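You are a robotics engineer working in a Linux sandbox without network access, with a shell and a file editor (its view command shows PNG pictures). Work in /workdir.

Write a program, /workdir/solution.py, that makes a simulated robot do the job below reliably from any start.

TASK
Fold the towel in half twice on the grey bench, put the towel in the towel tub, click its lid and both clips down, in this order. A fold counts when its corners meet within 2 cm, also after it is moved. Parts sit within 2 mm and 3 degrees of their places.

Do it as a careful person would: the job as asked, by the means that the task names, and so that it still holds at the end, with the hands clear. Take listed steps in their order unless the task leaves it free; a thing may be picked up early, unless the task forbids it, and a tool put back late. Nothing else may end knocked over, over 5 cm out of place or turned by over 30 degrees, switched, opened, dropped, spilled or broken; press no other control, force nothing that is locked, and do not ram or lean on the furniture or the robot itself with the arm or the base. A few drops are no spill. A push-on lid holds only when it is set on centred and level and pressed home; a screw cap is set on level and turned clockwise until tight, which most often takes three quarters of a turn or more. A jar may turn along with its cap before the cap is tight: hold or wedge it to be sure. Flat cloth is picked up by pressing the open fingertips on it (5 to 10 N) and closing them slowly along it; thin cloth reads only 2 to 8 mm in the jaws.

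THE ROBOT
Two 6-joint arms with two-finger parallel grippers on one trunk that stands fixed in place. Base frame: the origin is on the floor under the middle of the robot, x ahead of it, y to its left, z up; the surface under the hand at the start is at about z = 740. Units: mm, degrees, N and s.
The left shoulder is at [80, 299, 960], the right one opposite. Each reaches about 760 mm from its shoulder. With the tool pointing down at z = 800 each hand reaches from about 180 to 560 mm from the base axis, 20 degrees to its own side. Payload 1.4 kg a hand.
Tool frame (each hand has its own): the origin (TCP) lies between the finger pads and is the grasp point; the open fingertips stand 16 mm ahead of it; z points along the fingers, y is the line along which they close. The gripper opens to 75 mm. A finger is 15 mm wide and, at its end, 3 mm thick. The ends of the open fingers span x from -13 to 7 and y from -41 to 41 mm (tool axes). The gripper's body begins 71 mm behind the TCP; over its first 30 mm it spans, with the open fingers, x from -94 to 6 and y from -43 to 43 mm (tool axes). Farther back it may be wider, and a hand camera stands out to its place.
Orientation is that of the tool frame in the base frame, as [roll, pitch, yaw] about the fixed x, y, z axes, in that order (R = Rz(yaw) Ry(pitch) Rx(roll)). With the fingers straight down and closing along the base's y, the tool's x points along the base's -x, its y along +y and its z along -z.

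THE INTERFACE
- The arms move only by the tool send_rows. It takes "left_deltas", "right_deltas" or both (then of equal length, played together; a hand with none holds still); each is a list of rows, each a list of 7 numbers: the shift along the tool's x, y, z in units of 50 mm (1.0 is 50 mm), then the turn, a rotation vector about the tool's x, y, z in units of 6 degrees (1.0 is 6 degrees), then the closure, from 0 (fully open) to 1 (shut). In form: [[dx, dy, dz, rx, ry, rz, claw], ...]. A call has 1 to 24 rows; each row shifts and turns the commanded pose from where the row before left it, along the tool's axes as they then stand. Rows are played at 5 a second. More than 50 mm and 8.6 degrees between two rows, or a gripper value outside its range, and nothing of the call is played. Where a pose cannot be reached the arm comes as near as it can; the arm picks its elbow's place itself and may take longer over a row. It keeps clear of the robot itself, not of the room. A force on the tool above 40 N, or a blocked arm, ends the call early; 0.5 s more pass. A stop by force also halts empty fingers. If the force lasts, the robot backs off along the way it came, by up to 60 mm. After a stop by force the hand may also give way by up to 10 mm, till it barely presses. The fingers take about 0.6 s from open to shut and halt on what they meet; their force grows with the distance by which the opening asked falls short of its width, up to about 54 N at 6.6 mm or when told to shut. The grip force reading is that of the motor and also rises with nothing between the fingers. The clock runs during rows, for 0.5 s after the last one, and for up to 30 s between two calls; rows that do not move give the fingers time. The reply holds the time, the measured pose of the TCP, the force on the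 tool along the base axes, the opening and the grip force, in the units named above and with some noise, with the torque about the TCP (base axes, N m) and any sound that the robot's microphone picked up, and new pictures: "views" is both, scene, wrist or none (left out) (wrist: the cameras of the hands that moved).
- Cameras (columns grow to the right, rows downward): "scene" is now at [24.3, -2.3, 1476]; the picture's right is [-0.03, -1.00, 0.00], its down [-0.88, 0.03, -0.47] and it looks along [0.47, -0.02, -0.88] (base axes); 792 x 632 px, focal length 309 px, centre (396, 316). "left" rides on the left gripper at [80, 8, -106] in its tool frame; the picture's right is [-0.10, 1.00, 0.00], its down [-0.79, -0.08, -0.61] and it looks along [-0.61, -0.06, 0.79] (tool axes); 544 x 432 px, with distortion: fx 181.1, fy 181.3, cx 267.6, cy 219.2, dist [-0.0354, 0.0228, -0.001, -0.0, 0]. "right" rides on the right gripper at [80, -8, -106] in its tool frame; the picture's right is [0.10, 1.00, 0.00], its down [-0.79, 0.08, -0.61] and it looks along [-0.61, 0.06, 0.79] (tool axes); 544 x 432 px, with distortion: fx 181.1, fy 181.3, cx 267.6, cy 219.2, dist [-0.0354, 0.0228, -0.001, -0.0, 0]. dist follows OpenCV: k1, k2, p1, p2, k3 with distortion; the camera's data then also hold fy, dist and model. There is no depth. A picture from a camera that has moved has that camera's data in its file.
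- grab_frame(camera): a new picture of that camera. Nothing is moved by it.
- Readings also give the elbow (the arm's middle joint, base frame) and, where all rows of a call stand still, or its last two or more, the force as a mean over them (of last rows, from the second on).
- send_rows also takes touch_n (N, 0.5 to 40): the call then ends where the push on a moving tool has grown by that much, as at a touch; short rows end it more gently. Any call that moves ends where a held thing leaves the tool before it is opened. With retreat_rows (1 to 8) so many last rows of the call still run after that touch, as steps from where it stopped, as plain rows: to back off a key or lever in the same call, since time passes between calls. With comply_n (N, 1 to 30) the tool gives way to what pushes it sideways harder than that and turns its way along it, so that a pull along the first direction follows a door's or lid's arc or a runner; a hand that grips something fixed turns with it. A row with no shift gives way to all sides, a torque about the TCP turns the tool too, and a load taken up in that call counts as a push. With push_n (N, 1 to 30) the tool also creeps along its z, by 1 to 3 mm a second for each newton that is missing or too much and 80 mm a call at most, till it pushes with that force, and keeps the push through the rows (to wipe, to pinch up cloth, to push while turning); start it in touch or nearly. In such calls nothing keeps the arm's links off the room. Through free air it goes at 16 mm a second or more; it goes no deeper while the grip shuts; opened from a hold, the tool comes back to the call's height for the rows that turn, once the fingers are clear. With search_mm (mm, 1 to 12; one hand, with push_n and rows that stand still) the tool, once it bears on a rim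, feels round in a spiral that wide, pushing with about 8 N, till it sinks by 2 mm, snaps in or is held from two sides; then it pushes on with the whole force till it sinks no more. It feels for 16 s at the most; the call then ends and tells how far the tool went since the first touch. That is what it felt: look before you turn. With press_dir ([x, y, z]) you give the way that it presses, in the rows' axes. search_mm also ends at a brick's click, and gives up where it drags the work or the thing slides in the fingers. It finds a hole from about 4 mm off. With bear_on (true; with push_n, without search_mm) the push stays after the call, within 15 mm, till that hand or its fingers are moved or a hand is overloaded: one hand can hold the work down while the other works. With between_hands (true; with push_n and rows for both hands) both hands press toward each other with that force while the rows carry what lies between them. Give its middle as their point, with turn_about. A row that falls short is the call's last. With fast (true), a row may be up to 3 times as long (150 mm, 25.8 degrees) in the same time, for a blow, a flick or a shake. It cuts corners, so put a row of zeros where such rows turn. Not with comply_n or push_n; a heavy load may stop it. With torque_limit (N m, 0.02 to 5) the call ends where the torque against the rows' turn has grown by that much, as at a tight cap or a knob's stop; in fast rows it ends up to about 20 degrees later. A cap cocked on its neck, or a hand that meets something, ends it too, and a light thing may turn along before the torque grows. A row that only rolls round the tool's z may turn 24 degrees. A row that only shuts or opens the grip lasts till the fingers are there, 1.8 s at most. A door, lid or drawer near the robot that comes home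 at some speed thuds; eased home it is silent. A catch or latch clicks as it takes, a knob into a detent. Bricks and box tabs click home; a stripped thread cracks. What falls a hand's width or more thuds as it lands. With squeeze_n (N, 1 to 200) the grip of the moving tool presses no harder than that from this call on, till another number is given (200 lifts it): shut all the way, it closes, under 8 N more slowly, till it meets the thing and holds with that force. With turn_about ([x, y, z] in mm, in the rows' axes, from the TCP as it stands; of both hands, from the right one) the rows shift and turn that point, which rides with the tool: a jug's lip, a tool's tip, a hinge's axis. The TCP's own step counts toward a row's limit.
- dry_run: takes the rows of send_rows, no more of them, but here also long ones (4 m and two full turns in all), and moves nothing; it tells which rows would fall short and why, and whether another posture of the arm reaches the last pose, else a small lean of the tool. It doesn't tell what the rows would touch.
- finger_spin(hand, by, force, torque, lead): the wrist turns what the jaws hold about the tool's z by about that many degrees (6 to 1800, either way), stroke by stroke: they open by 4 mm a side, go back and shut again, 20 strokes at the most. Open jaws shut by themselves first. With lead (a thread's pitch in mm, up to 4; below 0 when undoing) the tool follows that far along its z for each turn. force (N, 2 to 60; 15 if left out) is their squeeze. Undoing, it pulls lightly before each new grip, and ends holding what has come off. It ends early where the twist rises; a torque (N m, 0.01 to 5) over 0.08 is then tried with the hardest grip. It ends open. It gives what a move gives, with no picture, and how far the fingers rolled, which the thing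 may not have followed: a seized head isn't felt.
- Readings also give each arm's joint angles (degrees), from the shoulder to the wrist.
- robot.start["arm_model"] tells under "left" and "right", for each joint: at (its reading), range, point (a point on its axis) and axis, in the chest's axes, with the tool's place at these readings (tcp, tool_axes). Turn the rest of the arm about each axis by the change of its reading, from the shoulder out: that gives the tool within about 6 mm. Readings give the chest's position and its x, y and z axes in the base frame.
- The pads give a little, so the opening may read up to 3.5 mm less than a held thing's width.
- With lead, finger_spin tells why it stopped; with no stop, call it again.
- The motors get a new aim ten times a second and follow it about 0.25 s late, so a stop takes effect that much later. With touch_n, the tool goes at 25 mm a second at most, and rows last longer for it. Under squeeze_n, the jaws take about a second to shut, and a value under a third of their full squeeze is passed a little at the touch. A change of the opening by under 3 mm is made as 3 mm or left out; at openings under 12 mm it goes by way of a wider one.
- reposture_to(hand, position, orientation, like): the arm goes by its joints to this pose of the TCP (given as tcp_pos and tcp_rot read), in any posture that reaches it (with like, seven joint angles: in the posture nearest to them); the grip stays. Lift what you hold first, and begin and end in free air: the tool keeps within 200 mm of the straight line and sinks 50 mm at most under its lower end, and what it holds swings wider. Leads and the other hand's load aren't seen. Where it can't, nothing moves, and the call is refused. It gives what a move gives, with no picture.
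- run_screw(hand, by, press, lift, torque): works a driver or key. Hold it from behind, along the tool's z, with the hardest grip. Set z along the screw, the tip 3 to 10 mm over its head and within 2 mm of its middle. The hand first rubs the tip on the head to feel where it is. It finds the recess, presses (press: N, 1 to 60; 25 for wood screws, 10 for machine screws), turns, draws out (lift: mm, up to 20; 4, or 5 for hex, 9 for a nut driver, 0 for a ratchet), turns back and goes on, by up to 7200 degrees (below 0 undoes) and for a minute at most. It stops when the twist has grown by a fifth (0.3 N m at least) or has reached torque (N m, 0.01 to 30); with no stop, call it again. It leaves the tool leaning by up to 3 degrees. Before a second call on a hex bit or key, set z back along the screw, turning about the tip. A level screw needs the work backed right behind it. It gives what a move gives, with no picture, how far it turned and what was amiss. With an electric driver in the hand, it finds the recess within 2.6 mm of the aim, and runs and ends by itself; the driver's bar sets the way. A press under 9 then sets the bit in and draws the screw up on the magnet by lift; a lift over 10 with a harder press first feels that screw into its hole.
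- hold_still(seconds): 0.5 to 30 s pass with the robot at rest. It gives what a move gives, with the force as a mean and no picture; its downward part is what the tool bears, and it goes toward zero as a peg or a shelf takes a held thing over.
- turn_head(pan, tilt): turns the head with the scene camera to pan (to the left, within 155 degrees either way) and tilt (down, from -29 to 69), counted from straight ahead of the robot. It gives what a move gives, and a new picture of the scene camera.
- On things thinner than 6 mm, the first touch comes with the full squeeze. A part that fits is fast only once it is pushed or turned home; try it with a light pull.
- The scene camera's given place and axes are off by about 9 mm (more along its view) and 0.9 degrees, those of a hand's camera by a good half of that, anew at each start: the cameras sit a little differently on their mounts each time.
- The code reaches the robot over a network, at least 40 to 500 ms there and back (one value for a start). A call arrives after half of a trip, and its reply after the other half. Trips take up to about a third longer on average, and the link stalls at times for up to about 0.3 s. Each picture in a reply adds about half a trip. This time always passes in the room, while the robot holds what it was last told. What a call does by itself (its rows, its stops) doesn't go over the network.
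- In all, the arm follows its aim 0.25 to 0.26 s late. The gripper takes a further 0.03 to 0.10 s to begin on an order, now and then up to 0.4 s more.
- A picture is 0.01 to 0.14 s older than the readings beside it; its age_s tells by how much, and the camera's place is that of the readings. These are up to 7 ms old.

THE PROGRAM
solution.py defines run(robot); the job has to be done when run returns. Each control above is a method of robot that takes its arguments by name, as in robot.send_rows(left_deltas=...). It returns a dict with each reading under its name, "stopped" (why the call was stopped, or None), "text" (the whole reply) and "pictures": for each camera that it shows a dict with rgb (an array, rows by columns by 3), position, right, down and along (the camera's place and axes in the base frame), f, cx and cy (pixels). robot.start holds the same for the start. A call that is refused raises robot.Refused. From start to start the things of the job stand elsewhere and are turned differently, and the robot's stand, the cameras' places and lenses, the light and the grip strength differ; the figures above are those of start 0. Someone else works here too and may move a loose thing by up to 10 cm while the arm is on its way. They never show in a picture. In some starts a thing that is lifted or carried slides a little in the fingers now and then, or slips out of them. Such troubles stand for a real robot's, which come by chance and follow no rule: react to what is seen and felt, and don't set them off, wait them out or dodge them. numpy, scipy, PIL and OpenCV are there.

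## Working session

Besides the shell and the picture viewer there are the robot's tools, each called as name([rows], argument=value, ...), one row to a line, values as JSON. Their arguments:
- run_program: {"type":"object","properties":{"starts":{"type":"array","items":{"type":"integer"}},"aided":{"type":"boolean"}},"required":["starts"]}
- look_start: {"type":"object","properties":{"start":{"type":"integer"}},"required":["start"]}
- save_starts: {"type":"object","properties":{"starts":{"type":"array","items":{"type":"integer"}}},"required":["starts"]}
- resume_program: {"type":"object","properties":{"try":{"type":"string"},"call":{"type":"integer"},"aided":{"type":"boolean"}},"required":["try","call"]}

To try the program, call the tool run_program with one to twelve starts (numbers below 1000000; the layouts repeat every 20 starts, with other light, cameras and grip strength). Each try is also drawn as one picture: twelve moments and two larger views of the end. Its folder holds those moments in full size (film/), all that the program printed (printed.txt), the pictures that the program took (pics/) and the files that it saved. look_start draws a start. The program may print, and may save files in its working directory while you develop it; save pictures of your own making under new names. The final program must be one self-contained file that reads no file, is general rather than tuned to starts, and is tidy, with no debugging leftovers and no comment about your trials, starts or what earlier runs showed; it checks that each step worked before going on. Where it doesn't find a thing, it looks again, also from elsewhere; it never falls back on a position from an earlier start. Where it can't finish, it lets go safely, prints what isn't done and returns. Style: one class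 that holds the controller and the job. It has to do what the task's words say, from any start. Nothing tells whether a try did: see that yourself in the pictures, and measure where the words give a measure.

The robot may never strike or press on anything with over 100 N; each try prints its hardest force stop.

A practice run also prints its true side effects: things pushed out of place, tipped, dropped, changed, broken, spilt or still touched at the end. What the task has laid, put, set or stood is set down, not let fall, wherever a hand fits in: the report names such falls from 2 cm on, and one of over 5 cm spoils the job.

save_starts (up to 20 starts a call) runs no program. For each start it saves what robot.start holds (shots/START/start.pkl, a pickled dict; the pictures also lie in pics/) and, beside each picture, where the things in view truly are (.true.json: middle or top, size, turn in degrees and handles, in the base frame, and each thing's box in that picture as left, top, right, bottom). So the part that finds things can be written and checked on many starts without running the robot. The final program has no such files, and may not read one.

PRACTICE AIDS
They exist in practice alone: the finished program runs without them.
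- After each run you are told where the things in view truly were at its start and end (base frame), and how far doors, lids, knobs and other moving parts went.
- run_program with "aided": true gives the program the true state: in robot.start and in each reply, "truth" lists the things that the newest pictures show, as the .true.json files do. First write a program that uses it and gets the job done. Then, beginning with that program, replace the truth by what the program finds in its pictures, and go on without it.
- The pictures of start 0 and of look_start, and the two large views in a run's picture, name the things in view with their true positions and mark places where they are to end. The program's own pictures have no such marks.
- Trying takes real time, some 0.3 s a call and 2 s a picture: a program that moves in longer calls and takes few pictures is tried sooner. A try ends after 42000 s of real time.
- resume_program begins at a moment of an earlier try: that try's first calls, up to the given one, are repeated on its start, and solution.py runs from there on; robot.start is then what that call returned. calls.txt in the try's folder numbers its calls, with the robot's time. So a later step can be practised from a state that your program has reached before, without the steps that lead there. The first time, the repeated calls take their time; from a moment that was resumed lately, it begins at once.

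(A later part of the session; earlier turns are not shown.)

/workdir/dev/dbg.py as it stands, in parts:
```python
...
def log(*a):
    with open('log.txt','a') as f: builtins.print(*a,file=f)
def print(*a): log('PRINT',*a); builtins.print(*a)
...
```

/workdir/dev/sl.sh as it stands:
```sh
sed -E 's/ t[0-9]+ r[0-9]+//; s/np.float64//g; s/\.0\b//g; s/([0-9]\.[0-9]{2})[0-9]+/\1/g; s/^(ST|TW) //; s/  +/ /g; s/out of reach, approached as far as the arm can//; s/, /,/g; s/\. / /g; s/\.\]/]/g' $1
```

```bash
cd /workdir/dev; cat > sm.py <<'E'
# one compact line per run: sequence of steps with fold distances
import sys,re,glob
for d in sorted(glob.glob(f'/workdir/runs/{sys.argv[1]}_start*'),key=lambda d:int(d.split('start')[1])):
    if sys.argv[2:] and d.split('start')[1] not in sys.argv[2:]: continue
    seq=[]; dd=''; r=0
    for l in open(d+'/log.txt'):
        m=re.match(r'#(\d+) t\d+ r(\d+) (\w+)',l)
        if m:
            r=m[2]; x=re.search(r'\| d (\d+ \d+ \d+ \d+ x\d+)',l); n=m[3]
            if n in('park','release','pinch'): n=seq[-1][0] if seq else n
            if not seq or seq[-1][0]!=n: seq.append([n,0,'',''])
            seq[-1][1]+=1
            if x: seq[-1][2]=x[1]
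            if 'LOST' in l: seq[-1][3]+='!LOST'
        elif '>>' in l and seq: seq[-1][3]+=''.join('!'+k for k in('reach','blocked','thud','force') if k in l)
    print(d.split('start')[1],'r'+r,' '.join('%s×%d%s%s'%(n,k,'[%s]'%x if x and n not in('smooth','pinch_midline') else '',e) for n,k,x,e in seq[1:]))
E
python3 sm.py 013; for s in 0 1 2 7 12 15 17 18; do echo $s $(grep -A1 take_tub ../runs/013_start$s/log.txt | grep -oE "o[0-9.]+ \||\(tub\) [0-9.]+" | tr -d '|\n' | sed 's/(tub)//g; s/o/ o/g'); done
```

```text
0 r1513 pinch_midline×1 smooth×2 pinch_midline×3 first_fold×3[9 5 342 342 x346] second_fold×1 fold_strip×6[7 12 6 20 x17] see_packet×2 take_tub×2 take_packet×3[32 13 17 51 x46] fetch_tub×3[31 12 16 51 x45] lay_packet×4[12 6 8 19 x17] take_handle×2 set_lid×3!LOST take_handle×2 set_lid×6[12 6 8 19 x17] slide_tub×2[12 6 8 18 x17] close_clip×13[13 6 7 18 x16] take_handle×2[13 5 7 18 x16] slide_tub×3[12 5 7 18 x16]
1 r1771 pinch_midline×1 smooth×2 pinch_midline×11 smooth×2 pinch_midline×6 smooth×2 pinch_midline×3 first_fold×3[8 8 358 351 x355] second_fold×1 fold_strip×6[12 29 9 32 x24] see_packet×2 take_tub×2 take_packet×3[15 48 31 63 x58] fetch_tub×3[16 47 31 63 x56] lay_packet×4[57 13 5 47 x60] take_handle×2 set_lid×6[56 13 5 47 x60] slide_tub×2[57 13 5 47 x60] close_clip×11[58 13 5 48 x61] take_handle×2[59 13 5 49 x62] slide_tub×3[58 14 6 48 x62]
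2 r1275 pinch_midline×1 smooth×2 pinch_midline×3 first_fold×3[6 7 341 344 x346] second_fold×1 fold_strip×6[5 12 7 18 x17] see_packet×2 take_tub×2 take_packet×3[12 17 20 42 x35] fetch_tub×3[11 16 20 40 x34] lay_packet×4[7 5 4 8 x8] take_handle×2 set_lid×7[6 5 4 9 x8] slide_tub×2[7 6 4 9 x9] close_clip×11[6 6 4 9 x9] take_handle×2[6 6 4 9 x9] slide_tub×3[6 5 5 9 x9]
7 r1568 pinch_midline×1 smooth×2 pinch_midline×6 smooth×2 pinch_midline×3 first_fold×3[7 6 355 355 x356] second_fold×1 fold_strip×6[25 16 8 33 x28] see_packet×2 take_tub×2 take_packet×3[32 12 6 38 x38] fetch_tub×3[33 12 6 39 x39] lay_packet×4[18 11 9 16 x16] take_handle×2 set_lid×6[17 11 9 15 x15] slide_tub×2[17 11 9 15 x15] close_clip×12[17 10 9 15 x15] take_handle×2 slide_tub×3[17 10 9 15 x14]
12 r1286 pinch_midline×1 smooth×2 pinch_midline×3 first_fold×3[6 6 341 343 x346] second_fold×1 fold_strip×6[5 12 13 21 x19] see_packet×2 take_tub×2 take_packet×3[70 14 22 87 x79] fetch_tub×3[70 14 23 86 x79] lay_packet×4[4 2 10 10 x10] take_handle×2 set_lid×6[4 2 10 10 x10] slide_tub×2[5 2 10 10 x10] close_clip×11[5 2 11 11 x12] take_handle×2[5 2 10 11 x11] slide_tub×3[4 2 10 11 x11]
15 r1085 pinch_midline×1 smooth×2 pinch_midline×6 smooth×2 pinch_midline×6 smooth×2 pinch_midline×3 first_fold×3[7 7 342 342 x347] second_fold×1 fold_strip×6[5 19 9 28 x27] see_packet×2 take_tub×20
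17 r1161 pinch_midline×1 smooth×2 pinch_midline×3 first_fold×3[6 9 340 339 x343] second_fold×1 fold_strip×6[5 14 72 76 x78] see_packet×2[6 14 72 76 x78] take_tub×6 take_packet×3[21 71 177 173 x193] fetch_tub×3[22 71 177 162 x183] lay_packet×8[54 8 72 129 x126]
18 r815 pinch_midline×1 smooth×2 pinch_midline×3 first_fold×3[8 10 345 345 x350] second_fold×1 fold_strip×6[8 16 9 20 x20] see_packet×2 take_tub×20
0 o45.0 0.70 o2.8 0.29
1 o44.6 0.71 o2.8 0.27
2 o44.9 0.60 o2.6 0.38
7 o44.7 0.68 o2.7 0.34
12 o44.9 0.72 o2.6 0.26
15 o44.8 0.49 o2.4 0 o44.1 0.56 o2.8 0 o44.4 0.66 o2.4 0 o45.1 0.70 o2.4 0
17 o45.2 0.65 o0.0 0 o44.9 0.58 o2.6 0.32
18 o45.1 0.52 o2.6 0 o45.1 0.57 o2.6 0 o44.9 0.71 o2.6 0 o45.1 0.62 o2.6 0
```

```bash
cd /workdir/dev; sed -E 's/ t[0-9]+ r[0-9]+//; s/ -?0\.00//g' ../runs/013_start17/log.txt | sed -n '/first_fold/,$p' | grep -v "refine (scene" | cut -c1-190 | head -42
```

```text
#15 first_fold  l(299 -109 155) e1 o2.0 r(294 -405 154) e2 o2.0 | d 5 35 356 357 x360 c0(312 -436 756) c3(281 -81 759) top 905
#16 first_fold  l(471 -113 9.7) e3 o2.0 r(468 -409 8.0) e1 o2.0 | d 9 14 349 347 x353 c0(347 -434 719) c3(339 -85 741) top 764
#17 first_fold  l(499 -113 56) e5 o30.2 r(495 -409 56) e5 o29.9 | d 6 9 340 339 x343 c0(344 -423 710) c3(346 -84 741) top 754
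    towel_end (left ((418 -85 741) 150))
    towel_end (right ((404 -439 741) 155))
#20 second_fold  l(301 331 179) e1 o75.1 | 
#22 fold_strip  r(418 -104 51) e0 o56.0 | 
#24 pinch  r(412 -108 3.2) e3 o56.0 | 
#25 pinch  r(412 -112 3.2) e2 o6.1 | d 6 10 342 338 x342 c0(342 -418 717) c3(356 -77 746) top 762
#28 fold_strip  r(404 -310 112) e0 o5.8 | d 6 9 201 197 x200 c0(342 -418 717) c3(352 -273 857) top 879
#31 fold_strip  r(404 -381 11.8) e2 o5.8 | d 6 9 86 82 x85 c0(341 -420 717) c3(357 -348 762) top 782
#33 fold_strip  r(404 -439 66) e5 o35.7 | d 5 14 72 76 x78 c0(341 -413 699) c3(344 -363 752) top 764
#34 see_packet  r(432 -320 112) e5 o75.1 | d 6 14 72 76 x78 c0(341 -413 699) c3(344 -363 752) top 764
    see_packet ((331 487) (-6.7 131))(156 138)
#36 park  l(261 560 240) e1 o75.1 | 
#38 take_tub  l(571 230 129) e6 o45.2 | 
    refine (left (tub) 0.65)(610 182 95)
#40 take_tub  l(570 290 34) e1 o0.0 | tub(585 130 769 -84 0)
    refine (left (tub) 0)(610 182 95)
#42 release  l(568 291 110) e5 o74.8 | 
#43 park  l(263 558 242) e4 o74.8 | 
#45 take_tub  l(546 175 130) e7 o44.9 | 
    refine (left (tub) 0.58)(587 125 95)
#47 take_tub  l(548 231 35) e3 o2.6 | tub(587 125 769 -84 0)
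    refine (left (tub) 0.32)(588 124 95)
#50 take_packet  r(390 -442 2.4) e3 o75.1 | 
#52 take_packet  r(392 -411 2.9) e2 o3.2 | d 11 13 62 63 x68 c0(344 -413 710) c3(345 -367 753) top 764
#54 take_packet  r(391 -318 214) e5 o1.7 | d 21 71 177 173 x193 c0(338 -314 920) c3(344 -302 743) top 961 tub(587 124 769 -84 0)
    take_packet (134 15.0)
#56 fetch_tub  l(361 -32 39) e7 o2.6 | d 21 71 176 162 x182 c0(338 -316 920) c3(344 -329 744) top 961 tub(393 -133 769 -88 0)
#57 release  l(354 -29.9 133) e3 o29.6 | d 22 71 177 162 x183 c0(338 -316 921) c3(344 -329 744) top 961
    refine (left (tub) 0.56)(391 -141 90)
#59 park  l(262 560 243) e3 o29.6 | 
#62 lay_packet  r(380 -83 217) e2 o1.7 | d 17 16 240 239 x250 c0(326 -98 921) c3(322 -258 742) top 961
#64 lay_packet  r(386 -164 20.8) e10 o1.7 | d 45 7 87 134 x132 c0(331 -179 750) c3(322 -266 745) top 803
#66 lay_packet  r(379 -180 96) e4 o29.6 | d 54 8 72 129 x126 c0(328 -192 750) c3(322 -264 744) top 803
#67 park  r(263 -562 238) e4 o29.6 | 
PRINT Stopped: the towel does not lie inside the tub. Not done: put it in the tub, click the lid on, click both clips down, slide the tub back.
#69 release  l(261 558 313) e7 o74.5 | 
#70 park  l(263 560 242) e4 o74.5 | 
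#71 release  r(261 -558 312) e9 o75.1 | 
#72 park  r(260 -557 238) e3 o75.1 | 
```

```bash
cd /workdir/dev; ls; wc -l core.py job.py; cat core.py
```

```text
a1.py
a10.py
a11.py
a2.py
a3.py
a4.py
a5.py
a6.py
a7.py
a8.py
a9.py
arm0.py
b1.py
b2.py
b3.py
b4.py
b5.py
base0.py
base1.py
core.py
core_old.py
dbg.py
e1.py
e2.py
e3.py
e4.py
e5.py
e6.py
e7.py
e8.py
e9.py
ed.py
exp.py
fake.py
grip.pkl
ids.py
job.py
kin.py
lid.py
mk.sh
mock.py
mont.py
off.py
poses.pkl
r1.py
sl.sh
sm.py
smoke.py
tw.sh
v1.py
vis.py
  558 core.py
  525 job.py
 1083 total
"""Fold the towel twice, put it in its tub, and close the tub's lid and both clips."""
import re

import cv2
import numpy as np
from scipy import ndimage
from scipy.linalg import block_diag
from scipy.spatial.transform import Rotation

HANDS = ("left", "right")
SIDE = {"left": 1, "right": -1}
X, Y, Z = np.eye(3)
DOWN = np.diag([-1.0, 1.0, -1.0])
NO_FORCE = np.zeros(3)

# The robot. Lengths are in mm, angles in degrees, forces in N.
JOINTS = [0, 1, 3, 4, 5, 6]
STIFFNESS = np.array([80, 80, 80, 10, 10, 10]) * 1000 * np.pi / 180
LEAST_BEND = (-180, -180, 22, -180, 10, -180)
TIP = 16.0
FULL_OPENING = 75.0
EMPTY = 0.8
CAMERA_MOUNT = {"left": (79.53, 7.81, -105.61), "right": (79.56, -7.79, -106.62)}
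# Edges of the left gripper that its camera sees: the jaw they ride on, and their ends (tool frame, open).
GRIPPER_EDGES = np.array([
    (-1, 6.4, -44.4, -10.8, 6.4, -62.2, -54.0), (-1, -8.0, -37.4, 12.0, -53.7, -39.9, -39.5),
    (-1, 6.2, -40.4, 12.9, 6.2, -43.7, -5.5), (-1, -1.9, -62.2, -62.0, -36.4, -62.4, -61.8),
    (1, 6.2, 43.0, -7.1, 6.0, 59.1, -45.8), (1, -4.9, 37.3, 15.6, -45.5, 39.3, -30.1),
    (1, 6.1, 40.8, 11.7, 6.1, 44.4, -8.8), (1, 4.7, 61.7, -50.8, 4.2, 62.2, -64.6),
    (1, 6.9, 24.9, -64.0, 6.8, 6.5, -64.0), (0, -0.7, -17.9, -70.4, -0.9, 0.0, -70.4),
    (0, -22.7, -36.9, -85.7, -44.8, -36.9, -85.7), (0, -28.5, 36.8, -85.8, -70.0, 37.0, -85.6)])

# The things of the job.
BENCH = 740.0
BENCH_THICKNESS = 29.0
TOWEL = (295.0, 358.0)
LID_SIZE = (234.0, 218.0, 16.0)
LID_PROFILE = ((0, 2), (0, 10), (1, 12), (3, 13))
HANDLE_GRIP = 21.0
CLIP_PIVOT = (119.0, 10.0)
CLIP_END = (154.0, 35.0)
SEAT = 49.0
TUB_RIM = (223.0, 207.0, 11.5)
TUB_WALL = 3.0
TUB_HEIGHT = 58.0

# How the towel is handled.
PINCH_INSET = {"left": 30.0, "right": 40.0}
PINCH_OPENING = 40.0
PINCH_FORCE = 7.0
OVERHANG = 32.0
HEM_DEPTH = 46.0
FOLD_ROLL = 30.0
PACKET_GRIP = 60.0
LAY_ROLL = 20.0

# What is estimated from the pictures, with how far each figure may be off before any is seen.
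ARM_DOUBT = (1.0, 1.5, 2.0, 2.0, 1.5, 2.5, 0.5, 0.5, 0.5, 0.5)
DOUBTS = {"scene": (10, 10, 14, 1, 1, 1), "left": ARM_DOUBT, "right": ARM_DOUBT,
          "lid": (40, 40, 0.1, 0.05, 0.05, 8), "tub": (40, 40, 8)}
JOINT_PLAY = 0.2


def unit(v):
    v = np.asarray(v, float)
    return v / (np.linalg.norm(v, axis=-1, keepdims=True) + 1e-12)


def turned(vector):
    """The rotation matrix of a rotation vector in degrees."""
    return cv2.Rodrigues(np.radians(np.asarray(vector, float)))[0]


def turn_of(matrix):
    """The rotation vector, in degrees, of a rotation matrix."""
    return np.degrees(Rotation.from_matrix(matrix).as_rotvec())


def heading(v):
    return np.degrees(np.arctan2(v[1], v[0]))


def toward(angle):
    return np.array([np.cos(np.radians(angle)), np.sin(np.radians(angle)), 0.0])


def wrapped(angle, period):
    return (angle + period / 2) % period - period / 2


def facing(yaw=0.0, tilt=0.0, roll=0.0):
    """Fingers down, swung forward by tilt and to the left by roll, with the whole hand turned by yaw."""
    return turned(Z * yaw) @ turned(X * roll) @ turned(Y * -tilt) @ DOWN


def over(point, height):
    return np.array([point[0], point[1], BENCH + height])


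def rounded_rectangle(length, width, radius, per_side=24):
    """Points round a rounded rectangle, and their outward normals."""
    points, normals = [], []
    for k in range(4):
        a, b = (length, width) if k % 2 == 0 else (width, length)
        quarter = turned(Z * 90 * k)
        for t in np.linspace(-1, 1, per_side):
            points.append(quarter @ [a / 2, t * (b / 2 - radius), 0])
            normals.append(quarter @ X)
        for angle in (18, 36, 54, 72):
            points.append(quarter @ ([a / 2 - radius, b / 2 - radius, 0] + radius * toward(angle)))
            normals.append(quarter @ toward(angle))
    return np.array(points), np.array(normals)


def project(cam, points):
    local = (np.asarray(points, float) - cam["p"]) @ cam["R"]
    depth = np.maximum(local[..., 2], 1.0)
    x, y = local[..., 0] / depth, local[..., 1] / depth
    k1, k2, p1, p2, _ = cam["D"]
    r = x * x + y * y
    gain = 1 + k1 * r + k2 * r * r
    u = x * gain + 2 * p1 * x * y + p2 * (r + 2 * x * x)
    v = y * gain + p1 * (r + 2 * y * y) + 2 * p2 * x * y
    return np.stack([u, v], -1) * np.diag(cam["K"])[:2] + cam["K"][:2, 2]


def on_plane(cam, pixels, z):
    """Where the rays through these pixels meet the level plane at z."""
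    flat = cv2.undistortPointsIter(np.asarray(pixels, float).reshape(-1, 1, 2), cam["K"], cam["D"],
                                   None, None, (3, 30, 1e-6)).reshape(-1, 2)
    rays = np.c_[flat, np.ones(len(flat))] @ cam["R"].T
    return cam["p"] + rays * ((z - cam["p"][2]) / np.minimum(rays[:, 2], -0.01))[:, None]


def sample(image, pixels):
    if image.ndim == 3:
        return np.stack([sample(image[..., k], pixels) for k in range(3)], -1)
    return ndimage.map_coordinates(image, [pixels[..., 1], pixels[..., 0]], order=1, mode="nearest")


def in_picture(cam, pixels, margin=4):
    size = np.array(cam["image"].shape[1::-1])
    return ((pixels > margin) & (pixels < size - 1 - margin)).all(-1)


def white_balanced(rgb):
    """The picture with its grey parts made neutral and brought to a brightness of about 128."""
    image = rgb.astype(np.float32)
    some = image[::3, ::3].reshape(-1, 3)
    level = some.mean(1)
    grey = some[(level > 60) & (some.max(1) < 250) & (np.ptp(some, axis=1) < 0.25 * level)]
    if len(grey) < 100:
        return image
    cast = np.median(grey / grey.mean(1, keepdims=True), 0)
    return image / cast * np.float32(128 / np.median(grey))


def tint(colours, name):
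    """How much of the named colour each pixel has; over 1 where it plainly has it."""
    r, g, b = np.moveaxis(colours + 4, -1, 0)
    if name == "green":
        return np.minimum((g / r - 1) / 0.2, (g / b - 1) / 0.1)
    if name == "blue":
        return np.minimum(np.minimum((b / r - 1) / 0.4, (b / g - 1) / 0.2), (b - r) / 18)
    return np.minimum(np.minimum((g / b - 1) / 0.4, (g / r - 0.6) / 0.08), r / g)


def patches(view, colour):
    """The pixels round each sizeable patch of this colour, anticlockwise, the largest patch first."""
    mask = (tint(cv2.GaussianBlur(view["image"], (0, 0), 0.8), colour) > 1).astype(np.uint8)
    mask = cv2.morphologyEx(mask, cv2.MORPH_OPEN, np.ones((3, 3), np.uint8))
    found = sorted(cv2.findContours(mask, cv2.RETR_EXTERNAL, cv2.CHAIN_APPROX_NONE)[0], key=cv2.contourArea)[::-1]
    return [patch[:, 0] for patch in found if cv2.contourArea(patch) > max(150, cv2.contourArea(found[0]) / 12)]


def area(outline):
    return cv2.contourArea(np.float32(outline[:, :2]))


def extent(outline, origin, yaw, lane):
    """How far an outline reaches from the origin, backward and forward along yaw, within a lane this wide."""
    local = (outline - origin) @ turned(Z * yaw)
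    inside = local[np.abs(local[:, 1]) < lane / 2, 0]
    return (inside.min(), inside.max()) if len(inside) else (np.nan, np.nan)


def corners_of(outline, yaw):
    """The near right, far right, far left and near left corner of an outline, looking along yaw."""
    return outline[(outline @ np.transpose([toward(yaw + a) for a in (-135, -45, 45, 135)])).argmax(0)]


def peak(strength, offsets, border):
    """The offset of each row's highest value, between samples, and that value (0 where it is no peak)."""
    j = strength[:, border:-border].argmax(1) + border
    before, top, after = (strength[np.arange(len(j)), j + k] for k in (-1, 0, 1))
    shift = np.clip(0.5 * (before - after) / (before - 2 * top + after - 1e-9), -1, 1)
    return offsets[j] + shift * (offsets[1] - offsets[0]), top * (top >= np.maximum(before, after))


def across(cam, points, tangents):
    """The pixels of points on an outline that runs anticlockwise, and its outward normals in the picture."""
    pixels = project(cam, points)
    along = unit(project(cam, points + tangents) - pixels)
    return pixels, along[:, ::-1] * [-1, 1]


def colour_edges(cam, pixels, normals, reach, colour):
    """Where, along each normal, the colour gives way to the grey of bench, wall or tub."""
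    offsets = np.arange(-reach - 3, reach + 3.1, 0.5)
    strips = sample(cam["image"], pixels[:, None] + normals[:, None] * offsets[:, None])
    chroma = strips @ {"blue": (-1, 0, 1), "green": (-0.6, 1, -0.4), "yellow": (0.5, 0.5, -1)}[colour]
    offset, strength = peak(-ndimage.gaussian_filter1d(chroma, 1.6, axis=1, order=1), offsets, 6)
    found = pixels + normals * offset[:, None]
    inner, outer = sample(cam["image"], found - 3 * normals), sample(cam["image"], found + 3.5 * normals)
    grey = (np.ptp(outer, axis=1) < 0.2 * outer.mean(1)) & (outer.mean(1) > 60)
    return found, (strength > 0) & (tint(inner, colour) > 1) & grey & in_picture(cam, found)


def bright_lines(cam, pixels, normals, reach, widths):
    """Where, along each normal, a pale line of about this width in pixels stands out."""
    offsets = np.arange(-reach - 1, reach + 1.1, 0.5)
    grey = cv2.GaussianBlur(cam["image"].min(2), (0, 0), 0.6)
    side = (widths / 2 + 1.5)[:, None]
    before, middle, after = (sample(grey, pixels[:, None] + normals[:, None] * (offsets + k * side)[..., None])
                             for k in (-1, 0, 1))
    offset, strength = peak(ndimage.gaussian_filter1d(middle - np.maximum(before, after), 1, axis=1), offsets, 2)
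    found = pixels + normals * offset[:, None]
    return found, (strength > 4) & (sample(grey, found) > 90) & in_picture(cam, found)


def robust_step(misses, x, active, prior, information, tolerance):
    """One linearised, outlier-proof least-squares step; gives the new x, its information, and the misses."""
    r = misses(x)
    slopes = np.zeros((len(r), len(x)))
    for k in active:
        slopes[:, k] = (misses(x + 1e-3 * (np.arange(len(x)) == k)) - r) / 1e-3
    step = np.zeros(len(x))
    for width in tolerance * np.array([8, 4, 2, 1.5, 1, 1, 1]):
        weighted = slopes.T / (1 + ((r + slopes @ step) / width) ** 2) ** 2
        total = weighted @ slopes + information
        step = -np.linalg.solve(total, weighted @ r + information @ (x - prior))
    return x + step, total, r + slopes @ step


class TowelPacker:
    """The controller and the job. Poses are those of the fingertips, where they truly are."""

    def __init__(self, robot):
        self.robot = robot
        self.reply = robot.start
        chest = np.array(robot.start["chest position"], float)
        self.arms = {}
        for hand in HANDS:
            model = robot.start["arm_model"][hand]
            axes = turned(turn_of(np.array(model["tool_axes"]).T))
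            self.arms[hand] = dict(
                at=np.array(model["at"])[JOINTS], range=np.array(model["range"])[JOINTS],
                points=np.array(model["point"])[JOINTS] + chest, axes=unit(model["axis"])[JOINTS],
                tip=model["tcp"] + chest + TIP * axes[:, 2], R=axes)
        ends = np.cumsum([len(d) for d in DOUBTS.values()])
        self.slots = {name: np.arange(end - len(DOUBTS[name]), end) for name, end in zip(DOUBTS, ends)}
        self.state = np.zeros(ends[-1])
        self.covariance = np.diag(np.concatenate(list(DOUBTS.values())) ** 2.0)
        self.mounts, self.sent, self.aim = {}, {}, {}
        self.heard = ""
        self.tracing = self.bench = self.homes = self.grip = self.held = None
        self.strip, self.packet, self.drape, self.drape_tilt = {}, None, None, None
        for hand in HANDS:
            self.take_over(hand, robot.start[hand + "_opening"])

    # ---- Kinematics ----

    def forward(self, hand, q):
        """The fingertips' pose at these joint angles, with each joint's point and axis."""
        arm = self.arms[hand]
        R, shift, points, axes = np.eye(3), np.zeros(3), [], []
        for point, axis, angle in zip(arm["points"], arm["axes"], q - arm["at"]):
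            points.append(R @ point + shift)
            axes.append(R @ axis)
            R = R @ turned(axis * angle)
            shift = points[-1] - R @ point
        return R @ arm["tip"] + shift, R @ arm["R"], np.array(points), np.array(axes)

    def inverse(self, hand, p, R, q):
        """The joint angles near q that give this pose, and by how much they miss it; the hand's lean gives way first."""
        low, high = np.maximum(self.arms[hand]["range"][:, 0] + 3, LEAST_BEND), self.arms[hand]["range"][:, 1] - 3
        for _ in range(40):
            now, axes_now, points, axes = self.forward(hand, q)
            miss = np.r_[p - now, 70 * np.radians(turn_of(R @ axes_now.T))]
            slopes = np.vstack([np.cross(axes, now - points).T, 70 * axes.T])
            for _ in range(2):
                step = np.degrees(np.linalg.solve(slopes.T @ slopes + 9 * np.eye(6), slopes.T @ miss))
                slopes[:, ((q <= low) & (step < 0)) | ((q >= high) & (step > 0))] = 0
            if np.abs(step).max() < 0.005:
                break
            q = np.clip(q + step * min(1, 20 / np.abs(step).max()), low, high)
        return q, np.linalg.norm(miss)

    def read_pose(self, hand):
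        R = Rotation.from_euler("xyz", self.reply[hand + "_tcp_rot"], degrees=True).as_matrix()
        return self.reply[hand + "_tcp_pos"] + TIP * R[:, 2], R

    def joints(self, hand):
        return self.inverse(hand, *self.read_pose(hand), np.array(self.reply[hand + "_joint angles"])[JOINTS])[0]

    def joint_errors(self, hand, q, state):
        """True joint angles less the read ones: an offset each, and a sag under the arm's weight."""
        tip, R, points, axes = self.forward(hand, q)
        levers = -np.cross(axes, tip - R @ [40, 0, 120] - points)[1:5, 2] / [300, 300, 100, 100]
        figures = state[self.slots[hand]]
        return figures[:6] + np.r_[0, figures[6:] * levers, 0]

    def pose(self, hand):
        q = self.joints(hand)
        return self.forward(hand, q + self.joint_errors(hand, q, self.state))[:2]

    # ---- Motion ----

    def take_over(self, hand, opening):
        """Go on from where the hand is, as the robot does at the start and after a stop."""
        self.sent[hand] = self.read_pose(hand)
        p, R = self.pose(hand)
        self.aim[hand] = dict(p=p, R=R, opening=opening, force=NO_FORCE)

    def order(self, hand, aim, q):
        """The pose to ask for so that the soft arm stands at the aim and pushes with the aim's force."""
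        q, _ = self.inverse(hand, aim["p"], aim["R"], q)
        tip, _, points, axes = self.forward(hand, q)
        wound = np.cross(axes, tip - points) @ aim["force"] / STIFFNESS
        return self.forward(hand, q - self.joint_errors(hand, q, self.state) + wound)[:2], q

    def move(self, step=30.0, turn=7.0, hold=0, **paths):
        """Lead the named hands through their waypoints; what a waypoint leaves out stays.

        Gives False where a hand loses what it holds on the way."""
        paths = {hand: path if isinstance(path, list) else [path] for hand, path in paths.items()}
        aims = [{hand: self.aim[hand] for hand in paths}]
        for k in range(max(map(len, paths.values()))):
            old = aims[-1]
            new = {hand: {**old[hand], **path[min(k, len(path) - 1)]} for hand, path in paths.items()}
            turns = {hand: turn_of(new[hand]["R"] @ old[hand]["R"].T) for hand in paths}
            count = int(np.ceil(max(max(np.linalg.norm(new[h]["p"] - old[h]["p"]) / step,
                                        np.linalg.norm(new[h]["force"] - old[h]["force"]) / 2.0,
                                        np.linalg.norm(turns[h]) / turn, 1) for h in paths) - 1e-6))
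            for t in np.arange(1, count + 1) / count:
                aims.append({h: {key: turned(turns[h] * t) @ value if key == "R" else value + (new[h][key] - value) * t
                                 for key, value in old[h].items()} for h in paths})
        aims = aims[1:] + aims[-1:] * hold
        while aims:
            played = self.play(aims[:24])
            if self.reply["stopped"]:
                if "left the tool" not in self.reply["text"]:
                    raise RuntimeError(f"the arm was stopped: {self.reply['stopped']}")
                if min(map(self.opening, paths)) < EMPTY:
                    return False
            aims = aims[played:] or aims[-1:] * bool(self.reply["stopped"])
        return True

    def play(self, aims):
        """Send one call's worth of aims. Gives how many of them were played."""
        rows = {}
        for hand in aims[0]:
            q, rows[hand + "_deltas"] = self.joints(hand), []
            p, R = self.sent[hand]
            for aim in aims:
                (to_p, to_R), q = self.order(hand, aim[hand], q)
                shift, turn = R.T @ (to_p - TIP * to_R[:, 2] - p) + TIP * Z, turn_of(R.T @ to_R)
                part = 1 / max(1, np.linalg.norm(shift) / 49.5, np.linalg.norm(turn) / 8.5)
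                claw = np.clip(1 - aim[hand]["opening"] / FULL_OPENING, 0, 1)
                rows[hand + "_deltas"].append(np.r_[shift * part / 50, turn * part / 6, claw].tolist())
                tcp, R = p + R @ (shift * part - TIP * Z), R @ turned(turn * part)
                p = tcp + TIP * R[:, 2]
            self.sent[hand], self.aim[hand] = (p, R), aims[-1][hand]
        self.reply = self.robot.send_rows(**rows)
        self.heard += " ".join(re.findall(r"heard.*", self.reply["text"]))
        cut = re.search(r"(?:stopped in|out of reach.*?) row (\d+)", self.reply["text"])
        if cut or self.reply["stopped"]:
            for hand in aims[0]:
                self.take_over(hand, self.aim[hand]["opening"])
        return max(1, int(cut[1])) if cut else len(aims)

    def opening(self, hand):
        return self.reply[hand + "_opening"]

    def reaches(self, hand, p, R):
        q, miss = self.inverse(hand, p, R, np.array([0, 30, 80, 60, 90, 0.0]))
        return miss < 0.5 and q[2] > 28 and abs(q[3]) < 78 and 15 < q[4] < 165 and abs(q[5]) < 110

    def attitude(self, hand, points, yaw, tilt=0, roll=0):
        """The hand's axes, tilted as little more than asked as it takes to reach all these points."""
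        for more in range(0, 60, 3):
            R = facing(yaw, tilt + more, roll)
            if all(self.reaches(hand, p, R) for p in points):
                return R
        raise RuntimeError(f"the {hand} hand cannot reach {np.round(points[0])}")

    def waypoint(self, hand, p, yaw, tilt=0, roll=0):
        return dict(p=p, R=self.attitude(hand, [p], yaw, tilt, roll), force=NO_FORCE)

    def travel(self, **goals):
        """Go to these waypoints over everything that stands on the bench, and come to rest."""
        paths = {}
        for hand, goal in goals.items():
            start = self.aim[hand]["p"]
            level = max(start[2], goal["p"][2], BENCH + min(130, np.linalg.norm(goal["p"] - start)))
            paths[hand] = [dict(p=np.r_[start[:2], min(level, BENCH + 130)] if start[2] < BENCH + 130 else start),
                           {**goal, "p": np.r_[goal["p"][:2], min(level, goal["p"][2] + 70)]}, goal]
        self.move(45, 8, hold=1, **paths)

    def park(self, *hands):
        self.travel(**{hand: dict(p=np.array([260, 560 * SIDE[hand], 980.0]), R=facing(50 * SIDE[hand])) for hand in hands})

    def release(self, *hands, opening=FULL_OPENING, lift=80):
        """Stop pressing, open the jaws, and rise."""
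        self.move(25, hold=1, **{hand: [dict(force=NO_FORCE), dict(opening=opening), {}, dict(p=self.aim[hand]["p"] + Z * lift)]
                                 for hand in hands})

    # ---- Cameras ----

    def view(self, name, picture=None):
        """A picture of the named camera, a new one unless it is given, with what is needed to place it."""
        picture = picture or self.robot.grab_frame(camera=name)["pictures"][name]
        K = np.array([[picture["f"], 0, picture["cx"]], [0, picture.get("fy", picture["f"]), picture["cy"]], [0, 0, 1]])
        R = turned(turn_of(np.array([picture["right"], picture["down"], picture["along"]]).T))
        view = dict(name=name, K=K, D=np.array(picture.get("dist", [0] * 5), float), R=R,
                    p=np.array(picture["position"], float), image=white_balanced(picture["rgb"]))
        if name in HANDS:
            view.update(q=self.joints(name), play=np.zeros(6))
            if name not in self.mounts:
                self.find_mount(view)
        return view

    def camera(self, view, state=None):
        """The view, placed where its camera truly was."""
        state = np.r_[self.state, view.get("play", np.zeros(6))] if state is None else state
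        name = view["name"]
        if name == "scene":
            error = state[self.slots[name]]
            return {**view, "p": view["p"] + view["R"] @ error[:3], "R": view["R"] @ turned(error[3:])}
        p, R = self.forward(name, view["q"] + self.joint_errors(name, view["q"], state) + state[-6:])[:2]
        return {**view, "p": p + R @ self.mounts[name][0], "R": R @ self.mounts[name][1]}

    def find_mount(self, view):
        """Find how a hand's camera sits on it from the edges of the gripper in its picture."""
        hand = view["name"]
        R, p = self.read_pose(hand)[1].T @ view["R"], np.array(CAMERA_MOUNT[hand])
        jaws = GRIPPER_EDGES[:, :1] * Y * (self.reply[hand + "_opening"] - FULL_OPENING) / 2
        mirror = (1, 1, 1) if hand == "left" else (1, -1, 1)
        first, last = (GRIPPER_EDGES[:, 1:4] + jaws) * mirror, (GRIPPER_EDGES[:, 4:] + jaws) * mirror
        points, tangents = np.linspace(first, last, 7).reshape(-1, 3), np.tile(unit(last - first), (7, 1))
        image = np.sqrt(view["image"] * 255)

        def placed(x):
            return {**view, "p": p + x[:3], "R": turned(x[3:]) @ R}

        normals = across(placed(np.zeros(6)), points, tangents)[1]
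        down, right = np.gradient(cv2.GaussianBlur(image, (0, 0), 1.5), axis=(0, 1))
        shifts = np.stack(np.meshgrid(*[np.arange(-14.4, 14.5, 1.2)] * 3), -1).reshape(-1, 3)
        pixels = np.rint(project(placed(np.zeros(6)), points - shifts[:, None])).astype(int)
        u, v = np.moveaxis(np.clip(pixels, 0, np.array(image.shape[1::-1]) - 1), -1, 0)
        contrast = np.linalg.norm(right[v, u] * normals[:, :1] + down[v, u] * normals[:, 1:], axis=-1)
        x = np.r_[shifts[np.minimum(contrast, 15).sum(1).argmax()], 0, 0, 0]
        for reach in (4, 3, 2, 1.5):
            pixels, normals = across(placed(x), points, tangents)
            offsets = np.arange(-reach - 2, reach + 2.1, 0.5)
            strips = sample(image, pixels[:, None] + normals[:, None] * offsets[:, None])
            slope = np.linalg.norm(ndimage.gaussian_filter1d(strips, 1.6, axis=1, order=1), axis=-1)
            offset, strength = peak(slope, offsets, 4)
            x = robust_step(lambda x: (((project(placed(x), points) - pixels) * normals).sum(1) - offset)[strength > 3] * 2,
                            x, range(6), 0, np.diag(np.array([4, 4, 4, 0.35, 0.35, 0.35]) ** -2.0), reach)[0]
        self.mounts[hand] = (placed(x)["p"] - TIP * Z, placed(x)["R"])

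    def outlines(self, view, colour, height):
        """The outlines of the patches of this colour, laid on the plane so high over the bench."""
        return [on_plane(self.camera(view), patch, BENCH + height) for patch in patches(view, colour)]

    # ---- The estimate of cameras, arms and things ----

    def suppose(self, name, value, doubt=None):
        """Forget what was known of a thing, and start again from a rough place."""
        slot = self.slots[name]
        self.state[slot] = value
        self.covariance[slot, :] = self.covariance[:, slot] = 0
        self.covariance[slot, slot] = np.square(doubt or DOUBTS[name])

    def lid_pose(self, state=None):
        """The middle of the lid's underside, and its axes, of which x runs from clip to clip."""
        x, y, height, roll, pitch, yaw = (self.state if state is None else state)[self.slots["lid"]]
        return over((x, y), height), turned((roll, pitch, 0)) @ turned(Z * yaw)

    def lid_edges(self, cam, state, reach):
        ring, outward = rounded_rectangle(*LID_SIZE)
        rings = np.array([ring - outward * inset + Z * height for inset, height in LID_PROFILE])
        p, R = self.lid_pose(state)
        normals = across(cam, rings[0] @ R.T + p, np.cross(Z, outward) @ R.T)[1]
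        outermost = (project(cam, rings @ R.T + p) * normals).sum(2).argmax(0)
        local = rings[outermost, np.arange(len(ring))]

        def model(state):
            p, R = self.lid_pose(state)
            return local @ R.T + p

        return model, normals, *colour_edges(cam, project(cam, model(state)), normals, reach, "blue"), 1.0

    def tub_pose(self, state=None):
        """The middle of the tub's rim, and its axes, of which x runs from catch to catch."""
        x, y, yaw = (self.state if state is None else state)[self.slots["tub"]]
        return over((x, y), TUB_HEIGHT), turned(Z * yaw)

    def tub_edges(self, cam, state, reach):
        ring, outward = rounded_rectangle(*TUB_RIM)

        def model(state, local=ring):
            p, R = self.tub_pose(state)
            return local @ R.T + p

        pixels, normals = across(cam, model(state), np.cross(Z, outward) @ self.tub_pose(state)[1].T)
        widths = np.abs(((project(cam, model(state, ring + TUB_WALL * outward)) - pixels) * normals).sum(1))
        return model, normals, *bright_lines(cam, pixels, normals, reach, widths), 1.0

    def towel_edges(self, cam, state, reach):
        view, traced, normals = self.tracing

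        def model(state, pixels=traced):
            return on_plane(self.camera(view, state), pixels, BENCH + 1.5)

        pixels, normals = across(cam, model(state), model(state, traced + normals[:, ::-1] * [1, -1]) - model(state))
        return model, normals, *colour_edges(cam, pixels, normals, reach, "green"), 3.0

    def refine(self, view, things, reaches, enough=0.2):
        """Fit the things' outlines to a picture. Where enough of one fits, learn from it and give that share, else 0."""
        prior = np.r_[self.state, np.zeros(6)]
        information = block_diag(np.linalg.inv(self.covariance), np.eye(6) / JOINT_PLAY ** 2)
        active = np.concatenate([slot for name, slot in self.slots.items() if name in ("scene", view["name"], *things)]
                                + [len(self.state) + np.arange(6)])
        state = prior
        for reach in reaches:
            cam, parts = self.camera(view, state), []
            for name in things:
                model, normals, found, good, roughness = getattr(self, name + "_edges")(cam, state, reach)
                points = model(state)
                per_mm = np.linalg.norm([((project(cam, points + axis) - project(cam, points)) * normals).sum(1)
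                                         for axis in (X, Y, Z)], axis=0)
                parts.append((model, good, found[good], (normals / np.hypot(1.0, roughness * per_mm)[:, None])[good]))

            def misses(state):
                cam = self.camera(view, state)
                return np.concatenate([((project(cam, model(state)[good]) - found) * scaled).sum(1)
                                       for model, good, found, scaled in parts])

            state, total, rest = robust_step(misses, state, active, prior, information, max(reach / 4, 0.8))
        rests = np.split(rest, np.cumsum([part[1].sum() for part in parts]))
        share = max((np.abs(r) < 0.7).sum() / len(part[1]) for r, part in zip(rests, parts))
        if share < enough:
            return 0
        self.state, view["play"] = state[:-6], state[-6:]
        self.covariance = np.linalg.inv(total)[:-6, :-6]
        return share
```

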